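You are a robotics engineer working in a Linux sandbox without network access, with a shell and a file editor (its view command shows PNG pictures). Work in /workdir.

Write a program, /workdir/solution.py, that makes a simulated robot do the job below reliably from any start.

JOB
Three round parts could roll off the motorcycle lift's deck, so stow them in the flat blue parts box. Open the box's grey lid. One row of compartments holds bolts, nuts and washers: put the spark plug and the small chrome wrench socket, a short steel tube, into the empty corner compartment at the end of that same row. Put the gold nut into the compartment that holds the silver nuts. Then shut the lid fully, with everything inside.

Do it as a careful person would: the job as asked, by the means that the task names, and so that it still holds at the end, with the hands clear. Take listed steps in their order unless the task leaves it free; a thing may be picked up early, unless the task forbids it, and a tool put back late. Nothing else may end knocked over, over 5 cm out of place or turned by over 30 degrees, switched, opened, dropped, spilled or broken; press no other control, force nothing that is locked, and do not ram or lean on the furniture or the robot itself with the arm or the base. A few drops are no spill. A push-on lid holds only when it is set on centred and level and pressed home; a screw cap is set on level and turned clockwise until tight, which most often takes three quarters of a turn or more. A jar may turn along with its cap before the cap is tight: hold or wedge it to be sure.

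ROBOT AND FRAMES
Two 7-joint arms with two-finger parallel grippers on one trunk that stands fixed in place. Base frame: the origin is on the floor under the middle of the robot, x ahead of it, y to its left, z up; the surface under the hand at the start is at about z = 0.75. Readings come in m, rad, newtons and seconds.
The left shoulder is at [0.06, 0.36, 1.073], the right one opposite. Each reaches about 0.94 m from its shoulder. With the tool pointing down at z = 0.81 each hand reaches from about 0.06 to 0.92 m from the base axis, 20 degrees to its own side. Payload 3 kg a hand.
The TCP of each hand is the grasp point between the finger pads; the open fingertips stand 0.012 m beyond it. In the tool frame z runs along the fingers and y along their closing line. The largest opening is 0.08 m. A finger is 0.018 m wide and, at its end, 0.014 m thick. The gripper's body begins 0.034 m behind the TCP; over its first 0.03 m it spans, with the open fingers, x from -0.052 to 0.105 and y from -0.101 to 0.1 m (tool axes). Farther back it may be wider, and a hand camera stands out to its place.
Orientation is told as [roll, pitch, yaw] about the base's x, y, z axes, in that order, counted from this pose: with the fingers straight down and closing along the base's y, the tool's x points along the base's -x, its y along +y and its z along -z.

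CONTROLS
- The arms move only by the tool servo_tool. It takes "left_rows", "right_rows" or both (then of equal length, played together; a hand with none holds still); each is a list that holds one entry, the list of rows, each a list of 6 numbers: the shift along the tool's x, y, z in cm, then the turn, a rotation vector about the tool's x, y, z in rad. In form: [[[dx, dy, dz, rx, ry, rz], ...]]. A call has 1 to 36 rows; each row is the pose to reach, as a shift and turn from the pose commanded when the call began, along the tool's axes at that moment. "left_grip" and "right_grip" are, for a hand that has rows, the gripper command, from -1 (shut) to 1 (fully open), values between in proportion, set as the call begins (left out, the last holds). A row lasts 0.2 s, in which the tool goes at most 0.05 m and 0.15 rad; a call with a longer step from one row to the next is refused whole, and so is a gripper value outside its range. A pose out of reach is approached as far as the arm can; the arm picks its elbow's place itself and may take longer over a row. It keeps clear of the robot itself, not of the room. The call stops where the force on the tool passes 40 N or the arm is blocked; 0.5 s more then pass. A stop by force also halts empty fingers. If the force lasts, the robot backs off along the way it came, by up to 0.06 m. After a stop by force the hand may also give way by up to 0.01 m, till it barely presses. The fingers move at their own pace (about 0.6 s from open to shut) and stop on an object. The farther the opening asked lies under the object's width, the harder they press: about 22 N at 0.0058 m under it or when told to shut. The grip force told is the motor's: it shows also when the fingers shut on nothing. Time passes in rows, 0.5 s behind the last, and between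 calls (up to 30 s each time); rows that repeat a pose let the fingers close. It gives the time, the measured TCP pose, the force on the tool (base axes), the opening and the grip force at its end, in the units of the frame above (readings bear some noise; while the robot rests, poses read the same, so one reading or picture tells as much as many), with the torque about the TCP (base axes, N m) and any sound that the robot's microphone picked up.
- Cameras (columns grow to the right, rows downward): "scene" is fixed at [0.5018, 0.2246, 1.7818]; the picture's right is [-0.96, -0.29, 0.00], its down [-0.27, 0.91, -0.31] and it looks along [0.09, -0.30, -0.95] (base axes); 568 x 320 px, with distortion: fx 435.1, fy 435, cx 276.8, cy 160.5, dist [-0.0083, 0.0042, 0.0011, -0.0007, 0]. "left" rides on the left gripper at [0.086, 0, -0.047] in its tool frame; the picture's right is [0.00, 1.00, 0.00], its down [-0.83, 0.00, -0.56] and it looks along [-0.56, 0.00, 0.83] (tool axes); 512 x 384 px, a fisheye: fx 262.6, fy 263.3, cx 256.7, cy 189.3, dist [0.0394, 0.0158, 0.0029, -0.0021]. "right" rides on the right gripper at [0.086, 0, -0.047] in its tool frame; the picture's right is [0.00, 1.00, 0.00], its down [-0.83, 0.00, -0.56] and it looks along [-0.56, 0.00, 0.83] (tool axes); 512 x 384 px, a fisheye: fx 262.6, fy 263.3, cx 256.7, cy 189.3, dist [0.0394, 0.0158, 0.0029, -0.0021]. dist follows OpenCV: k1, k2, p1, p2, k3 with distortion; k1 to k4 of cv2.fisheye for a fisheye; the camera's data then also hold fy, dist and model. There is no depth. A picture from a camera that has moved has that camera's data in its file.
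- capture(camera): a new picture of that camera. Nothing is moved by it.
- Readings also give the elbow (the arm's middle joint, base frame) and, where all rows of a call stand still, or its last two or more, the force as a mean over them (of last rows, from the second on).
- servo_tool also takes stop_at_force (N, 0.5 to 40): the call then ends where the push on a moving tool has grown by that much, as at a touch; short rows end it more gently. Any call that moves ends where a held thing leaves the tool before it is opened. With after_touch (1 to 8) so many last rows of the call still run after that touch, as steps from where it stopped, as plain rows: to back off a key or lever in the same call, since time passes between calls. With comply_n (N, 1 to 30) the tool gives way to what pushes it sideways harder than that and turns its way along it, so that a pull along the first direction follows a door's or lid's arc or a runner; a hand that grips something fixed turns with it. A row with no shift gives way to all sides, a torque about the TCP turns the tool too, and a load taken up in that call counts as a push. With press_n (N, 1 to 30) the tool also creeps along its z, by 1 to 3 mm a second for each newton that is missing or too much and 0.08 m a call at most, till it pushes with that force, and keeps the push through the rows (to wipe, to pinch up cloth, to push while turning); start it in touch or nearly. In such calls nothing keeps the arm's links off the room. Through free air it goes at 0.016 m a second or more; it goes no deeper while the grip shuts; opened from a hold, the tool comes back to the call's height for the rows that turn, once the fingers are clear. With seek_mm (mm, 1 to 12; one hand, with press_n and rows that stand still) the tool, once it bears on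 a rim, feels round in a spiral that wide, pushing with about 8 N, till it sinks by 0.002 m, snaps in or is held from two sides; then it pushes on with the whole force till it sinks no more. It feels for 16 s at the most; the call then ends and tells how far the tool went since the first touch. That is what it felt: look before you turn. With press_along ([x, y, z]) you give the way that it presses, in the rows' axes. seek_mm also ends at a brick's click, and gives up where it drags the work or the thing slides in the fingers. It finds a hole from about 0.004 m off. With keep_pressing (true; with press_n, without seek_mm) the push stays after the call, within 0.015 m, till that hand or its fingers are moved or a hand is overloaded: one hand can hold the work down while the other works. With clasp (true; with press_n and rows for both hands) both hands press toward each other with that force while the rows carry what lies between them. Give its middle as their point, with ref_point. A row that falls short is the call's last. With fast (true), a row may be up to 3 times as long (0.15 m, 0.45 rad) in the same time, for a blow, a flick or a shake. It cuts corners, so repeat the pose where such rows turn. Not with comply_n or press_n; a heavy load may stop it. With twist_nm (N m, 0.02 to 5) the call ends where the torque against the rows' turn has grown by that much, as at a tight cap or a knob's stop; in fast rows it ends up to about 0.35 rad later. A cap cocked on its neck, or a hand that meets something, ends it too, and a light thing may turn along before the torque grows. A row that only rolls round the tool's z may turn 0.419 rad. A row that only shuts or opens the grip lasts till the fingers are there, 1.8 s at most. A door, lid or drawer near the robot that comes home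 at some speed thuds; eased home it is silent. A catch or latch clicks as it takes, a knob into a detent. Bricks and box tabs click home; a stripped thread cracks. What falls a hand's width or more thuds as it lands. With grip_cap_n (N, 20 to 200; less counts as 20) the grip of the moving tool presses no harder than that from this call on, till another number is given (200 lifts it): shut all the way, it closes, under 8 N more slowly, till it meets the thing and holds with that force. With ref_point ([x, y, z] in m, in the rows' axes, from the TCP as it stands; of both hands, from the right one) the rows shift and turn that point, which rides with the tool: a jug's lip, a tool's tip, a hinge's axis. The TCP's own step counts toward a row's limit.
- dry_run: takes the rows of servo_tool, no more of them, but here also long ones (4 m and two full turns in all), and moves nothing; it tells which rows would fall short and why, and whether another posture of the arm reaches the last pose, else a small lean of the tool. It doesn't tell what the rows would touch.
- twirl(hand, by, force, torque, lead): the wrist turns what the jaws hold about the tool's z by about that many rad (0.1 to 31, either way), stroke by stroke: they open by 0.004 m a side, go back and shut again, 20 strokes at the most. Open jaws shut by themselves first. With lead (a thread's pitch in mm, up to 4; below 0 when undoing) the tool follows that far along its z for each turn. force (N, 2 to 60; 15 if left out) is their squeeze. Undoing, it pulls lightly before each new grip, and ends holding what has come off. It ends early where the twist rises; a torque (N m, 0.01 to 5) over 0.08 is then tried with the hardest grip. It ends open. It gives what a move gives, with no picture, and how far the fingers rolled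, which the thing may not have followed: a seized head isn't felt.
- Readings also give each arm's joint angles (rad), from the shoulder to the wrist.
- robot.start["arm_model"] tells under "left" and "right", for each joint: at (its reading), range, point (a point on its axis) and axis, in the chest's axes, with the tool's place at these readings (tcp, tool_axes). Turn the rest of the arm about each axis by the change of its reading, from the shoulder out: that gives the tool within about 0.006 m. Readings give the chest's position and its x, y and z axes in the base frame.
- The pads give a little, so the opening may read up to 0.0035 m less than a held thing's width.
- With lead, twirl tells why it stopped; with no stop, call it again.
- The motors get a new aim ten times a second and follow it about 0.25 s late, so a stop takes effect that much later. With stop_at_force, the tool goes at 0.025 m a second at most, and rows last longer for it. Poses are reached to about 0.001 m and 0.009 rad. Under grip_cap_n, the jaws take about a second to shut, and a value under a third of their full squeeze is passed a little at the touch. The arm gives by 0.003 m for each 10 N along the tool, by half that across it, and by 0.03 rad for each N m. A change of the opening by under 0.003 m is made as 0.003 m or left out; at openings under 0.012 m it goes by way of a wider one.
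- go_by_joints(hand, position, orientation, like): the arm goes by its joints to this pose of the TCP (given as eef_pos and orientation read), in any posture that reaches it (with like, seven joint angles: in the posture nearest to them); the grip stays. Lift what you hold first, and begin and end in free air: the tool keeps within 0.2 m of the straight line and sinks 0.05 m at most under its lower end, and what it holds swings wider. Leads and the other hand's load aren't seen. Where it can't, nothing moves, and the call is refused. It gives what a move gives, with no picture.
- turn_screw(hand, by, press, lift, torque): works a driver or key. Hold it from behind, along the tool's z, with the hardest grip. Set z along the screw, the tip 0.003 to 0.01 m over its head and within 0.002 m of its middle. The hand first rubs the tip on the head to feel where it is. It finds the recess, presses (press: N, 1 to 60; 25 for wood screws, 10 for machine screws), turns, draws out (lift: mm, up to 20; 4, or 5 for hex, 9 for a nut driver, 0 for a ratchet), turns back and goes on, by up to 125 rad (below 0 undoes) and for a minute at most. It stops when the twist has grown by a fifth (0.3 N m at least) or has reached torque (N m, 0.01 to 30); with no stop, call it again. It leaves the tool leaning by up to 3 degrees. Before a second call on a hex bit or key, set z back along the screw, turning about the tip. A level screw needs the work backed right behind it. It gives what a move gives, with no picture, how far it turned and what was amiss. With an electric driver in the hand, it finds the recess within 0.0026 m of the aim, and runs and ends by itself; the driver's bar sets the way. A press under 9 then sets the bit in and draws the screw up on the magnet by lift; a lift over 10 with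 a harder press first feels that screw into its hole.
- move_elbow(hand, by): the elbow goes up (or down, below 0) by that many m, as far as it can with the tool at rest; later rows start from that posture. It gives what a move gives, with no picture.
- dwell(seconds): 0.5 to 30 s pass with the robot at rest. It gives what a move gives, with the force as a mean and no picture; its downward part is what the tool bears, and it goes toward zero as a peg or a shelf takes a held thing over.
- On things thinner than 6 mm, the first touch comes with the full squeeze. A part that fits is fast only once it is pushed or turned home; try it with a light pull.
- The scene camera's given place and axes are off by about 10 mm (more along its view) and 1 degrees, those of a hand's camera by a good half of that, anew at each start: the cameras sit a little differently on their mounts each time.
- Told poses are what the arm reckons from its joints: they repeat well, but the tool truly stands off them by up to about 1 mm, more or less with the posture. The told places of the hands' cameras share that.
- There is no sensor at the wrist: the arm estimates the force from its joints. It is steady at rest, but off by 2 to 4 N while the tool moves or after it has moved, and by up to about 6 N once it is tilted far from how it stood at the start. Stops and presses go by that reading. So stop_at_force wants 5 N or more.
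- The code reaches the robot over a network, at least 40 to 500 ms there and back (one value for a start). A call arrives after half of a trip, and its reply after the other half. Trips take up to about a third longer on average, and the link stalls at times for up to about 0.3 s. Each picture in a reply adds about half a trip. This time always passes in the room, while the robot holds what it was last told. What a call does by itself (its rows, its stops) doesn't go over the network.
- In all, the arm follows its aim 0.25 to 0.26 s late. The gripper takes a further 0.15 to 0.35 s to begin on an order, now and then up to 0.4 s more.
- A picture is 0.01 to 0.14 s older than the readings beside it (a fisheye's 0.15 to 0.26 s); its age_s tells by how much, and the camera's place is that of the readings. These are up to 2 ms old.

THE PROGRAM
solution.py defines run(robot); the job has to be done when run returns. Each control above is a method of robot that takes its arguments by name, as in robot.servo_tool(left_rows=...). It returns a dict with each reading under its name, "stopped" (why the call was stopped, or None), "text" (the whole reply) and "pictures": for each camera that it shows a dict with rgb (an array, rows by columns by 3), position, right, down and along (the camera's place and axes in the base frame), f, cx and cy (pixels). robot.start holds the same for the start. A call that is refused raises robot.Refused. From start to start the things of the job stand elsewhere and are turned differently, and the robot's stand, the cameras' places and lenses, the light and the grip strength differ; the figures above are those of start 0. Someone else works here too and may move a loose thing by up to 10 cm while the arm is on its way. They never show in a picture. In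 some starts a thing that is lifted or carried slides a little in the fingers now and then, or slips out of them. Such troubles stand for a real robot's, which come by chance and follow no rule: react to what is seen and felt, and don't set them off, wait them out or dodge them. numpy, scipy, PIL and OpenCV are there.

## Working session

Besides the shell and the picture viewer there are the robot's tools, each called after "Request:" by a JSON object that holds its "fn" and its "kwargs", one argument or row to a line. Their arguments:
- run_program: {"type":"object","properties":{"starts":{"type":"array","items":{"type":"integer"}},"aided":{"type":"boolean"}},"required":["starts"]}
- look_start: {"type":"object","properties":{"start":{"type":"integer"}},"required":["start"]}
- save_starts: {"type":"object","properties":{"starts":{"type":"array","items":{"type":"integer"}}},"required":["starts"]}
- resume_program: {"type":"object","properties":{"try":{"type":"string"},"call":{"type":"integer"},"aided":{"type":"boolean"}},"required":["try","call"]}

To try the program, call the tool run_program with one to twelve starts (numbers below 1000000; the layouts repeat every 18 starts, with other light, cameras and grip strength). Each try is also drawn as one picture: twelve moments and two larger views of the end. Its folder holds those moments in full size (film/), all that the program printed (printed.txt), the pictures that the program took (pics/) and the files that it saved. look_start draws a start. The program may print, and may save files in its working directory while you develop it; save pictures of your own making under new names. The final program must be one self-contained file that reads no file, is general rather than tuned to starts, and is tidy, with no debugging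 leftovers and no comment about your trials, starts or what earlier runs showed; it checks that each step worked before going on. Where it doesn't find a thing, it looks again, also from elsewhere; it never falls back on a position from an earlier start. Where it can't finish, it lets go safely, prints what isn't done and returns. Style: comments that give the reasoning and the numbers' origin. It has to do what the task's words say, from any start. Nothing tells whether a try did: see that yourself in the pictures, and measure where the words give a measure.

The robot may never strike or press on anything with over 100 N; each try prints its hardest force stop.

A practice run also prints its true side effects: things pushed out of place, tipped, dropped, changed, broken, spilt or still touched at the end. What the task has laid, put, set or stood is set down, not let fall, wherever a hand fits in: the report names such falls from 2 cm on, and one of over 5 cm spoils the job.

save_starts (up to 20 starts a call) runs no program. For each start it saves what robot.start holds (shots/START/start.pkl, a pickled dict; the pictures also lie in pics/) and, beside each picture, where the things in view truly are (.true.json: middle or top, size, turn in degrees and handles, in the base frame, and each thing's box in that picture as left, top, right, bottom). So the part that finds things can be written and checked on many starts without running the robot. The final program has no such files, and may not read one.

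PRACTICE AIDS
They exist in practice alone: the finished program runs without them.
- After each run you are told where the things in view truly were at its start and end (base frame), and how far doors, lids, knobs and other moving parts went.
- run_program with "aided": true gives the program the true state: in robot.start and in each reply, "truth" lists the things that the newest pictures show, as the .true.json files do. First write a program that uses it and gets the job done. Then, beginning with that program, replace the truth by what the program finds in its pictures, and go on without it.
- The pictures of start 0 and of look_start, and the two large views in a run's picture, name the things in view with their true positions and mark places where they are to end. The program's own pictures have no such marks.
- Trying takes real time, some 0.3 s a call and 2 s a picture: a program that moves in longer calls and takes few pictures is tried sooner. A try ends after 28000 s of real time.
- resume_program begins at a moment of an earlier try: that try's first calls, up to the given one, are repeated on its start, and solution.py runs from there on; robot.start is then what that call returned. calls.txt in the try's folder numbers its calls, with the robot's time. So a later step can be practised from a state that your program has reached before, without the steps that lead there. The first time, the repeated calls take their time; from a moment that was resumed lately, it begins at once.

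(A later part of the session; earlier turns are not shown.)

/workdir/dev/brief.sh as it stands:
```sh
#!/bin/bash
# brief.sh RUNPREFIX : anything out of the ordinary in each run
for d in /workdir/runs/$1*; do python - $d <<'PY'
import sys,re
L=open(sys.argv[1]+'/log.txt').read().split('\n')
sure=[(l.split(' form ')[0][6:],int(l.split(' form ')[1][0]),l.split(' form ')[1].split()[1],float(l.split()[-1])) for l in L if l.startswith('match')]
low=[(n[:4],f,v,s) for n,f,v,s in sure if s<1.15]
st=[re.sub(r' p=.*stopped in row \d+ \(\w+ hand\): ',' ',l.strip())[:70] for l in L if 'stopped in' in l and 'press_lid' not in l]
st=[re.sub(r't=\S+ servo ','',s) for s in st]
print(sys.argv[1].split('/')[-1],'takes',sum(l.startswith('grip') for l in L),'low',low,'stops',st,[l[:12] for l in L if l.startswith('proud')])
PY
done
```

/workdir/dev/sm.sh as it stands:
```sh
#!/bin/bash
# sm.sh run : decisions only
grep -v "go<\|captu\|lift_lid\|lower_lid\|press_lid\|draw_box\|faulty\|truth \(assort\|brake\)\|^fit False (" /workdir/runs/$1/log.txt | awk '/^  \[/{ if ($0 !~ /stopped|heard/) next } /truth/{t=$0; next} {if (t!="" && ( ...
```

Request:
{"fn": "run_program", "kwargs": {
  "starts": [62,63,64,66,74,71],
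  "aided": true
}}

```text
start 62: the program ran to its end; ended at 525 s after 230 calls; force stops 0; side effects: none; picture: runs/020_start62/film.png
truly, at the start (base frame, m): assortment box lid middle [0.803, 0.095, 0.799], turned to -0.0 degrees (shut 0.0, open 115.0); spark plug middle [0.53, -0.108, 0.759], turned -90.0 degrees; assortment box spare compartment top [0.678, 0.041, 0.753], turned 90.0 degrees; socket middle [0.624, -0.145, 0.764], turned -136.0 degrees; axle nut middle [0.55, 0.02, 0.755], turned 90.0 degrees; spray button middle [0.403, 0.126, 1.053], slid to -0.0 (shut 0.0, open 0.003); brake cleaner can middle [0.403, 0.126, 0.896], turned 12.0 degrees
truly, at the end (base frame, m): assortment box lid middle [0.801, 0.095, 0.799], turned to -0.0 degrees (shut 0.0, open 115.0); spark plug middle [0.677, 0.038, 0.762], turned 175.0 degrees; assortment box spare compartment top [0.676, 0.041, 0.753], turned 90.0 degrees; socket middle [0.706, 0.012, 0.763], turned 178.0 degrees; axle nut middle [0.831, 0.02, 0.759], turned -25.0 degrees; assortment box middle [0.801, 0.095, 0.769], turned 90.0 degrees; wire terminal middle [0.785, -0.123, 0.753], turned 105.0 degrees; small washer middle [0.728, -0.265, 0.751], turned 90.0 degrees; brake cleaner can middle [0.403, 0.126, 0.896], turned 12.0 degrees; spray button middle [0.403, 0.126, 1.053], slid to -0.0 (shut 0.0, open 0.003); paint flake middle [0.897, -0.358, 0.751], turned -120.0 degrees
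truly, parts that move: assortment box lid turns from 0 (shut) to 115 (open) degrees: -0 at the start, -0 to 115 on the way, -0 at the end; spray button slides from 0 (shut) to 3 (open) mm: -0 at the start, -0 to -0 on the way, -0 at the end
The three parts are in their compartments and the lid is shut.

start 63: the program ran to its end; ended at 429 s after 218 calls; force stops 0; side effects: none; picture: runs/020_start63/film.png
truly, at the start (base frame, m): assortment box lid middle [0.803, 0.095, 0.799], turned to -0.0 degrees (shut 0.0, open 115.0); spark plug middle [0.53, -0.108, 0.759], turned -90.0 degrees; assortment box spare compartment top [0.678, 0.041, 0.753], turned 90.0 degrees; socket middle [0.576, -0.161, 0.764], turned -13.0 degrees; axle nut middle [0.55, 0.02, 0.755], turned 90.0 degrees; spray button middle [0.403, 0.126, 1.053], slid to -0.0 (shut 0.0, open 0.003); brake cleaner can middle [0.403, 0.126, 0.896], turned 12.0 degrees
truly, at the end (base frame, m): assortment box lid middle [0.801, 0.095, 0.799], turned to -0.0 degrees (shut 0.0, open 115.0); spark plug middle [0.676, 0.041, 0.762], turned 2.0 degrees; assortment box spare compartment top [0.676, 0.041, 0.753], turned 90.0 degrees; socket middle [0.652, 0.042, 0.763], turned -180.0 degrees; axle nut middle [0.829, 0.024, 0.763], turned -91.0 degrees; assortment box middle [0.801, 0.096, 0.769], turned 90.0 degrees; wire terminal middle [0.785, -0.123, 0.753], turned 105.0 degrees; small washer middle [0.728, -0.265, 0.751], turned 90.0 degrees; brake cleaner can middle [0.403, 0.126, 0.896], turned 12.0 degrees; spray button middle [0.403, 0.126, 1.053], slid to -0.0 (shut 0.0, open 0.003); paint flake middle [0.897, -0.358, 0.751], turned -120.0 degrees
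truly, parts that move: assortment box lid turns from 0 (shut) to 115 (open) degrees: -0 at the start, -0 to 115 on the way, -0 at the end; spray button slides from 0 (shut) to 3 (open) mm: -0 at the start, -0 to -0 on the way, -0 at the end
The three parts are in their compartments and the lid is shut.

start 64: the program ran to its end; ended at 435 s after 224 calls; force stops 0; side effects: none; picture: runs/020_start64/film.png
truly, at the start (base frame, m): assortment box lid middle [0.803, 0.096, 0.799], turned to -0.0 degrees (shut 0.0, open 115.0); spark plug middle [0.53, -0.108, 0.759], turned -90.0 degrees; assortment box spare compartment top [0.678, 0.041, 0.753], turned 90.0 degrees; socket middle [0.588, -0.064, 0.764], turned -15.0 degrees; axle nut middle [0.55, 0.02, 0.755], turned 90.0 degrees; assortment box nut compartment top [0.845, 0.041, 0.753], turned 90.0 degrees; spray button middle [0.403, 0.126, 1.053], slid to -0.0 (shut 0.0, open 0.003); brake cleaner can middle [0.403, 0.126, 0.896], turned 12.0 degrees
truly, at the end (base frame, m): assortment box lid middle [0.802, 0.095, 0.799], turned to -0.0 degrees (shut 0.0, open 115.0); spark plug middle [0.678, 0.042, 0.762], turned -91.0 degrees; assortment box spare compartment top [0.677, 0.041, 0.753], turned 90.0 degrees; socket middle [0.701, 0.05, 0.768], turned 59.0 degrees; axle nut middle [0.818, 0.023, 0.763], turned -1.0 degrees; assortment box nut compartment top [0.844, 0.041, 0.753], turned 90.0 degrees; assortment box middle [0.802, 0.096, 0.769], turned 90.0 degrees; wire terminal middle [0.785, -0.122, 0.753], turned 105.0 degrees; brake cleaner can middle [0.403, 0.126, 0.896], turned 12.0 degrees; spray button middle [0.403, 0.126, 1.053], slid to -0.0 (shut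 0.0, open 0.003); paint flake middle [0.897, -0.357, 0.751], turned -120.0 degrees
truly, parts that move: assortment box lid turns from 0 (shut) to 115 (open) degrees: -0 at the start, -0 to 115 on the way, -0 at the end; spray button slides from 0 (shut) to 3 (open) mm: -0 at the start, -0 to -0 on the way, -0 at the end
The three parts are in their compartments and the lid is shut.

start 66: the program ran to its end; ended at 258 s after 132 calls; force stops 0; side effects: none; picture: runs/020_start66/film.png
truly, at the start (base frame, m): assortment box lid middle [0.853, 0.046, 0.799], turned to -0.0 degrees (shut 0.0, open 115.0); spark plug middle [0.58, -0.158, 0.759], turned -90.0 degrees; socket middle [0.72, -0.245, 0.764], turned -92.0 degrees; axle nut middle [0.6, -0.03, 0.755], turned 90.0 degrees; spray button middle [0.453, 0.076, 1.053], slid to -0.0 (shut 0.0, open 0.003); brake cleaner can middle [0.453, 0.076, 0.896], turned 12.0 degrees
truly, at the end (base frame, m): assortment box lid middle [0.853, 0.215, 0.886], turned to 115.0 degrees (shut 0.0, open 115.0); spark plug middle [0.727, -0.009, 0.762], turned -4.0 degrees; assortment box spare compartment top [0.728, -0.009, 0.753], turned 90.0 degrees; socket middle [0.717, -0.339, 0.764], turned -91.0 degrees; axle nut middle [0.6, -0.03, 0.755], turned 90.0 degrees; assortment box nut compartment top [0.895, -0.009, 0.753], turned 90.0 degrees; small washer middle [0.779, -0.315, 0.751], turned 90.0 degrees; wire terminal middle [0.835, -0.172, 0.753], turned 105.0 degrees; engine mounting bolt middle [0.844, -0.574, 0.817], turned 90.0 degrees; paint flake middle [0.518, -0.501, 0.751], turned 90.0 degrees; hose clip middle [0.784, -0.607, 0.755], turned 115.0 degrees; steel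 washer middle [0.818, -0.039, 0.755], turned 90.0 degrees; steel washer middle [0.804, -0.011, 0.755], turned 90.0 degrees; steel nut middle [0.903, -0.039, 0.759], turned 90.0 degrees; steel washer middle [0.818, 0.017, 0.755], turned 90.0 degrees; steel nut middle [0.891, -0.011, 0.759], turned 115.0 degrees
truly, parts that move: assortment box lid turns from 0 (shut) to 115 (open) degrees: -0 at the start, -0 to 115 on the way, 115 at the end; spray button slides from 0 (shut) to 3 (open) mm: -0 at the start, -0 to -0 on the way, -0 at the end
Stopped: there is no safe way to carry the socket. Not done: stow the socket, bring the nuts' compartment within reach, stow the gold nut, shut the lid.

start 74: the program ran to its end; ended at 580 s after 309 calls; force stops 0; side effects: none; picture: runs/020_start74/film.png
truly, at the start (base frame, m): assortment box lid middle [0.853, 0.096, 0.799], turned to -0.0 degrees (shut 0.0, open 115.0); spark plug middle [0.58, -0.108, 0.759], turned -90.0 degrees; socket middle [0.675, -0.108, 0.764], turned -75.0 degrees; axle nut middle [0.6, 0.02, 0.755], turned 90.0 degrees; spray button middle [0.453, 0.126, 1.053], slid to -0.0 (shut 0.0, open 0.003); brake cleaner can middle [0.453, 0.126, 0.896], turned 12.0 degrees
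truly, at the end (base frame, m): assortment box lid middle [0.828, 0.081, 0.799], turned to -0.0 degrees (shut 0.0, open 115.0); spark plug middle [0.704, 0.028, 0.762], turned -91.0 degrees; assortment box spare compartment top [0.703, 0.027, 0.753], turned 90.0 degrees; socket middle [0.68, 0.025, 0.762], turned 176.0 degrees; axle nut middle [0.855, 0.01, 0.759], turned -27.0 degrees; assortment box middle [0.828, 0.082, 0.769], turned 90.0 degrees; wire terminal middle [0.831, -0.126, 0.753], turned 110.0 degrees; small washer middle [0.779, -0.265, 0.751], turned 90.0 degrees; brake cleaner can middle [0.453, 0.126, 0.896], turned 12.0 degrees; spray button middle [0.453, 0.126, 1.053], slid to -0.0 (shut 0.0, open 0.003); paint flake middle [0.947, -0.357, 0.751], turned -120.0 degrees
truly, parts that move: assortment box lid turns from 0 (shut) to 115 (open) degrees: -0 at the start, -0 to 115 on the way, -0 at the end; spray button slides from 0 (shut) to 3 (open) mm: -0 at the start, -0 to -0 on the way, -0 at the end
The three parts are in their compartments and the lid is shut.

start 71: the program ran to its end; ended at 375 s after 176 calls; force stops 0; side effects: none; picture: runs/020_start71/film.png
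truly, at the start (base frame, m): assortment box lid middle [0.753, 0.045, 0.799], turned to -0.0 degrees (shut 0.0, open 115.0); spark plug middle [0.48, -0.158, 0.759], turned -90.0 degrees; socket middle [0.547, -0.121, 0.764], turned -36.0 degrees; axle nut middle [0.5, -0.03, 0.755], turned 90.0 degrees; assortment box nut compartment top [0.795, -0.009, 0.753], turned 90.0 degrees; spray button middle [0.353, 0.076, 1.053], slid to -0.0 (shut 0.0, open 0.003); brake cleaner can middle [0.353, 0.076, 0.896], turned 12.0 degrees
truly, at the end (base frame, m): assortment box lid middle [0.752, 0.045, 0.799], turned to -0.0 degrees (shut 0.0, open 115.0); spark plug middle [0.631, -0.001, 0.762], turned -94.0 degrees; assortment box spare compartment top [0.627, -0.009, 0.753], turned 90.0 degrees; socket middle [0.601, -0.037, 0.762], turned -7.0 degrees; axle nut middle [0.78, -0.025, 0.763], turned 89.0 degrees; assortment box nut compartment top [0.794, -0.009, 0.753], turned 90.0 degrees; assortment box middle [0.752, 0.046, 0.769], turned 90.0 degrees; wire terminal middle [0.735, -0.173, 0.753], turned 105.0 degrees; small washer middle [0.678, -0.315, 0.751], turned 90.0 degrees; brake cleaner can middle [0.353, 0.076, 0.896], turned 12.0 degrees; spray button middle [0.353, 0.076, 1.053], slid to -0.0 (shut 0.0, open 0.003); paint flake middle [0.847, -0.408, 0.751], turned -120.0 degrees
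truly, parts that move: assortment box lid turns from 0 (shut) to 115 (open) degrees: -0 at the start, -0 to 115 on the way, -0 at the end; spray button slides from 0 (shut) to 3 (open) mm: -0 at the start, -0 to -0 on the way, -0 at the end
The three parts are in their compartments and the lid is shut.
```

```bash
cd /workdir && dev/brief.sh 020
```

```text
020_start62 takes 10 low [('spar', 0, '3', 0.4), ('spar', 0, '2', 1.11), ('spar', 0, '1', 1.02)] stops ['[119] r faulty<carry<_carry2 the held thing left the too'] ['proud 2.0742']
020_start63 takes 11 low [('spar', 0, '1', 1.09), ('spar', 0, '1', 1.13), ('spar', 0, '1', 1.06)] stops [] ['proud 0.0003']
020_start64 takes 12 low [('gold', 2, '1', 0.14)] stops [] ['proud 0.0006']
020_start66 takes 5 low [('spar', 0, '3', 0.52), ('spar', 0, '5', 1.1), ('spar', 0, '1', 0.98), ('sock', 1, '2', 0.8), ('sock', 3, '5', 1.1), ('sock', 3, '2', 0.47), ('sock', 1, '5', 1.05)] stops ['[84] r carry<_carry2<stow the held thing left the tool; '] []
020_start71 takes 8 low [('spar', 0, '1', 0.98)] stops [] ['proud -0.000']
020_start74 takes 13 low [('gold', 4, '2', 0.0), ('gold', 4, '2', 0.0), ('gold', 4, '2', 0.0), ('gold', 4, '2', 0.0)] stops ['[64] r carry<_carry2<stow the held thing left the tool; ', '[92] r faulty<carry<_carry2 the held thing left the tool', '[187] r drag_clear<take<stow the force on the tool chang'] ['proud -0.000']
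```

```bash
cd /workdir && dev/sm.sh 020_start66; wc -l src/*.py; cat src/50_plan.py
```

```text
fit T (([0.8519, 0.0466]), (0.06))
 truth axle nut [0.6, -0.03, 0.755] 90.0 0
match spark plug form 0 6 0.3 F [ 0.5798 -0.1575 0.75 ] 91 1.4
match socket form 1 6 0.3 F [ 0.7198 -0.2447 0.75 ] 0 1.6
match gold nut form 2 6 0.3 F [ 0.599 -0.0301 0.75 ] 30 1.47
match spark plug form 0 2 0.12 F [ 0.5792 -0.1585 0.75 ] 92 1.32
grip yaw 92 lean 0 w 0.02 gap 0.046 inhand [-0.014 -0. 0.006] end [-0. 0. 0.009] 90 fall 0.0005 cpu 0.0
match spark plug form 0 1 0.01056 F [ 0.5795 -0.156 0.75 ] 90 1.24
 truth spark plug [0.727, -0.089, 0.778] 116.0 56
FAULT spark plug leg 2 [-0.1246 -0.118 0.064 ]
match spark plug form 0 3 0.06 T [ 0.728 -0.0594 0.754 ] 128 0.52
match spark plug form 0 5 0.33 F [ 0.7426 -0.0829 0.75 ] 69 1.1
match spark plug form 0 2 0.05 F [ 0.7268 -0.0861 0.75 ] 94 1.15
grip yaw 94 lean 0 w 0.02 gap 0.046 inhand [-0.014 0. 0.006] end [-0. 0. 0.009] 90 fall 0.0005 cpu 0.0
match spark plug form 0 1 0.01056 F [ 0.7266 -0.0772 0.75 ] 92 0.98
 truth spark plug [0.725, -0.118, 0.758] -80.0 95
FAULT spark plug leg 1 [-0.1242 -0.1604 0.064 ]
match spark plug form 0 2 0.12 F [ 0.7246 -0.1173 0.75 ] 101 1.35
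grip yaw 101 lean 0 w 0.02 gap 0.046 inhand [-0.014 -0. 0.006] end [-0. 0. 0.009] 90 fall 0.0005 cpu 0.0
match spark plug form 0 1 0.01056 F [ 0.7242 -0.1148 0.75 ] 100 1.23
 [84] t=170.3 servo r carry<_carry2<stow p=[ 0.7268 -0.1308 0.8026] gap=0.0 F=[ 0.9 0.6 -1.5] stopped in row 4 the held thing left
 truth spark plug [0.719, -0.12, 0.758] 8.0 95
match spark plug form 0 2 0.12 F [ 0.7182 -0.1192 0.75 ] 102 1.36
grip yaw 102 lean 0 w 0.02 gap 0.046 inhand [-0.014 -0. 0.006] end [-0. 0. 0.009] 90 fall 0.0005 cpu 0.0
match spark plug form 0 1 0.01056 F [ 0.7176 -0.1172 0.75 ] 101 1.24
 truth spark plug [0.727, -0.009, 0.762] -4.0 95
match spark plug form 0 3 0.06 T [ 0.7273 -0.0099 0.754 ] 90 1.47
 truth socket [0.718, -0.339, 0.764] -91.0 0
match socket form 1 2 0.12 F [ 0.7192 -0.2445 0.75 ] 0 0.8
match socket form 3 5 0.33 F [ 0.4503 -0.3176 0.75 ] 69 1.1
match socket form 3 2 0.05 F [ 0.4672 -0.3522 0.75 ] 45 0.47
match socket form 1 5 0.33 F [ 0.7176 -0.3391 0.75 ] 0 1.05
match socket form 1 1 0.05 F [ 0.7169 -0.339 0.75 ] 0 2.01
grip yaw -60 lean 12 w 0.0175 gap 0.044 inhand [ 0.001 -0. 0.012] end [0.024 0. 0.014] 0 fall 0.0005 cpu 1.9
match socket form 1 1 0.005520000000000001 F [ 0.7174 -0.3398 0.75 ] 0 1.89
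Stopped: there is no safe way to carry the socket. Not done: stow the socket, bring the nuts' compartment within reach, stow the g
   75 src/00_head.py
  196 src/10_arm.py
   59 src/20_view.py
  231 src/30_calib.py
  172 src/40_parts.py
  159 src/50_plan.py
  489 src/60_job.py
 1381 total


# ----------------------------------------------------------------------- grips and set-downs

class Form:
    """A part in one way of lying: how it looks and where it is held. Heights count from its support."""

    def __init__(self, name, scores, seen_at, on_deck, in_box, balls, hold, depth, sides):
        self.name = name
        self.scores, self.seen_at = scores, seen_at     # its pattern, and the height at which that lies
        self.cues = on_deck, in_box             # the feature to use, and a score that nothing else reaches
        self.shape = np.array(balls)            # along its direction, height, radius
        self.hold, self.depth = hold, depth     # along and height of the held point; its tool z
        self.sides = sides                      # the hand's yaw in degrees from its direction: width there
        self.length = np.ptp(self.shape[:, 0]) + 2 * self.shape[0, 2]


# The plug is held by its steel shell, the standing socket by its upper half, so that the fingers
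# stay over the plug, and the nut with the very tips, which must reach into a narrow compartment.
USUAL_FORMS = (
    Form(PLUG, plug_scores, 0.0105, (lightness, 0.62), (lightness, 0.62),
         [(s, 0.009, 0.0105 if -0.025 < s < -0.005 else 0.007) for s in np.linspace(-0.034, 0.034, 11)],
         (-0.014, 0.010), 0.005, {0: 0.02}),
    Form(SOCKET, socket_scores, 0.028, (lightness, 0.24), (bareness, 0.42),
         [(0, z, 0.0095) for z in (0.005, 0.014, 0.023)],
         (0.0, 0.021), 0.005, dict.fromkeys(range(0, 180, 30), 0.0175)),
    Form(NUT, nut_scores, 0.010, (goldness, 0.47), (goldness, 0.33),
         [(0, 0.005, 0.011)],
         (0.0, 0.005), 0.008, dict.fromkeys((30, 90, 150), 0.0185)),
)
# After a slip the socket may lie on its side, and the nut may stand on one of its flats.
FORMS = USUAL_FORMS + (
    Form(SOCKET, lying_socket_scores, 0.011, (lightness, 0.3), (bareness, 0.58),
         [(s, 0.009, 0.009) for s in (-0.006, 0.0, 0.006)],
         (0.0, 0.009), 0.005, {0: 0.0175, 90: 0.027}),
    Form(NUT, upright_nut_scores, 0.013, (goldness, 0.47), (goldness, 0.33),
         [(0, 0.0095, 0.011)],
         (0.0, 0.0095), 0.006, {0: 0.0095, 90: 0.02}),
)


class Sighting:
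    """A part's form, the point of its support under its middle, and its direction."""

    def __init__(self, form, foot, angle):
        self.form, self.foot, self.angle = form, foot, angle
        self.centres, self.radii = self.point(*form.shape[:, :2].T), form.shape[:, 2]

    def point(self, along, height):
        return self.foot + np.multiply.outer(along, heading(self.angle)) + np.multiply.outer(height, UP)

    def distance(self, points):
        return (np.linalg.norm(points[..., None, :] - self.centres, axis=-1) - self.radii).min(-1)


class Grip:
    """A way to take a sighted part: the fingers lean about their closing line only."""

    def __init__(self, seen, yaw, lean, width, gap, aside=0.0):
        self.seen, self.lean, self.width, self.gap = seen, lean, width, gap
        # The fingertips' lowest corner stays 1.5 mm over the support.
        height = seen.form.hold[1] - 0.0015 - 0.009 * abs(np.sin(lean)) - aside * np.sin(lean)
        depth = max(seen.form.depth, TIP - height / np.cos(lean))
        self.pose = leaning(seen.point(*seen.form.hold), yaw, lean, yaw, (aside, 0, depth))
        self.in_hand = (seen.centres - self.pose[:3]) @ axes_of(self.pose)
        self.end = None         # its set-down, once one is planned

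    def centres(self, pose):
        return pose[:3] + self.in_hand @ axes_of(pose).T

    def at(self, foot, yaw, lean):
        """The hand's pose that holds the part over foot, as low as if it rested there."""
        pose = leaning(np.zeros(3), yaw, lean, yaw)
        centres = self.centres(pose)
        lowest = centres[:, 2].min() - self.seen.form.shape[:, 1].min()
        return shifted(pose, foot - np.r_[centres[:, :2].mean(0), lowest])


def apart(points, others):
    """Each point's distance from the nearest of these sighted parts."""
    return np.min([np.ones(points.shape[:-1]), *(other.distance(points) for other in others)], 0)


def hand_room(pose, gap, box, others=()):
    """How far the hand stays from the box and from other parts; the palm also from the deck."""
    fingers, palm = hand_skin(pose, gap)
    skin = np.vstack([fingers, palm])
    return min(box.clearance(skin), palm[:, 2].min() - DECK - 0.01, apart(skin, others).min())


def grips(seen, box, others):
    """Ways to take the part without touching anything else, the most forgiving first, with costs."""
    ways = []
    for side, width in seen.form.sides.items():
        lowest = (seen.angle + (side + 60) * DEG) % np.pi - 60 * DEG
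        for yaw in np.arange(lowest, 200 * DEG, np.pi):         # the wrist's range
            # Against a wall the part may have to sit off the middle of the pads.
            for lean, play, aside in grid(np.arange(-36, 37, 12) * DEG, [0.026, 0.01], [0, -0.005, 0.005]).reshape(-1, 3):
                grip = Grip(seen, yaw, lean, width, width + play, aside)
                room = hand_room(grip.pose, grip.gap, box, others)
                if room > 0.001:
                    ways.append((abs(lean) + 0.1 * abs(yaw - 45 * DEG) + 150 * max(0.008 - room, 0)
                                 + 10 * (0.026 - play) + 100 * abs(aside), grip))
    return sorted(ways, key=lambda way: way[0])


def drags(seen, box, others, toward):
    """First and last poses in which the shut fingertips can press on the part and draw it into the open."""
    def room(shift):
        centres = seen.centres + shift
        return (np.minimum(box.outside(centres), apart(centres, others)) - seen.radii).min()

    pulls = [0.05 * heading(bearing) for bearing in np.arange(0, 360, 20) * DEG]
    pulls = [pull for pull in pulls if min(room(share * pull) for share in (0.2, 0.5, 1)) > min(room(0) - 0.001, 0.01)]
    pulls.sort(key=lambda pull: np.linalg.norm(seen.foot + pull - toward) - 2 * min(room(pull), 0.03))
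    tops = seen.centres + np.outer(seen.radii - 0.004, UP)      # the balls are larger than the part
    for pull in pulls[:3]:
        for top in tops[np.argsort(np.linalg.norm(seen.centres - seen.foot, axis=1) - 2 * tops[:, 2])]:
            for lean, yaw in grid([0, 15, -15, 30, -30, 45, -45], [30, 60, 0, 90, -30, 120, 150, 180]).reshape(-1, 2) * DEG:
                pose = leaning(top, yaw, lean, yaw, (0.009 * np.sign(lean), 0, TIP))
                if all(hand_room(shifted(pose, share * pull), 0.0, box, others) > 0.002 for share in (0, 0.5, 1)):
                    yield pose, shifted(pose, pull)


SetDown = namedtuple("SetDown", "cost pose fall")


def best_set_down(grip, box, cell, others, hardware, reachable):
    """The hand's best pose to let go in the compartment, and the part's fall from there; or None."""
    name, radii = grip.seen.form.name, grip.seen.radii
    # Rows of: place from the compartment's middle, fall, the hand's yaw and lean.
    if name == PLUG:
        # It fits only lengthwise, and the fingers beside it only in the middle.
        ways = grid([0.0], [0.0], [0.0005], [90 * DEG], [grip.lean, grip.lean / 2, 0.0])
    elif name == SOCKET:
        ways = grid([-0.024, -0.021, 0.0, 0.021, 0.024], [-0.018, -0.009, 0.0, 0.009, 0.018], [0.0005, 0.01, 0.018, 0.03],
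                    [0.0, 180 * DEG], [grip.lean, 0.0])
    else:
        # This far out the hand must lean forward, and only turned about does its camera then
        # clear the walls. The fingertips stay over the 9 mm of the silver nuts.
        ways = grid(np.arange(-0.026, -0.007, 0.003), [-0.018, -0.015, 0.015], [0.011, 0.014, 0.017, 0.025, 0.038],
                    [180 * DEG], np.arange(-45, -9, 5) * DEG)
    x, y, fall, yaw, lean = ways.reshape(-1, 5).T
    # A part should come to lie beside what is there already, and keep its attitude if it is long.
    crowding = np.maximum(0.012 - hardware.query(cell[:2] + np.c_[x, y])[0], 0)
    costs = 60 * (fall + crowding) + 0.1 * yaw + 0.2 * np.abs(lean) + 2 * (name != NUT) * np.abs(lean - grip.lean) - x
    best = None
    for k in np.argsort(costs):
        if best is not None and costs[k] >= best.cost:
            break
        pose = grip.at(box.world(cell + [x[k], y[k], fall[k]]), box.yaw + yaw[k], lean[k])
        if reachable(pose):
            centres = grip.centres(pose)
            room = min(hand_room(pose, grip.width + 0.007, box, others), box.clearance(centres) - radii.max(),
                       (apart(centres, others) - radii).min())
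            cost = costs[k] + 60 * max(0.005 - room, 0)
            if room > 0.002 and (best is None or cost < best.cost):
                best = SetDown(cost, pose, fall[k])
    return best
```

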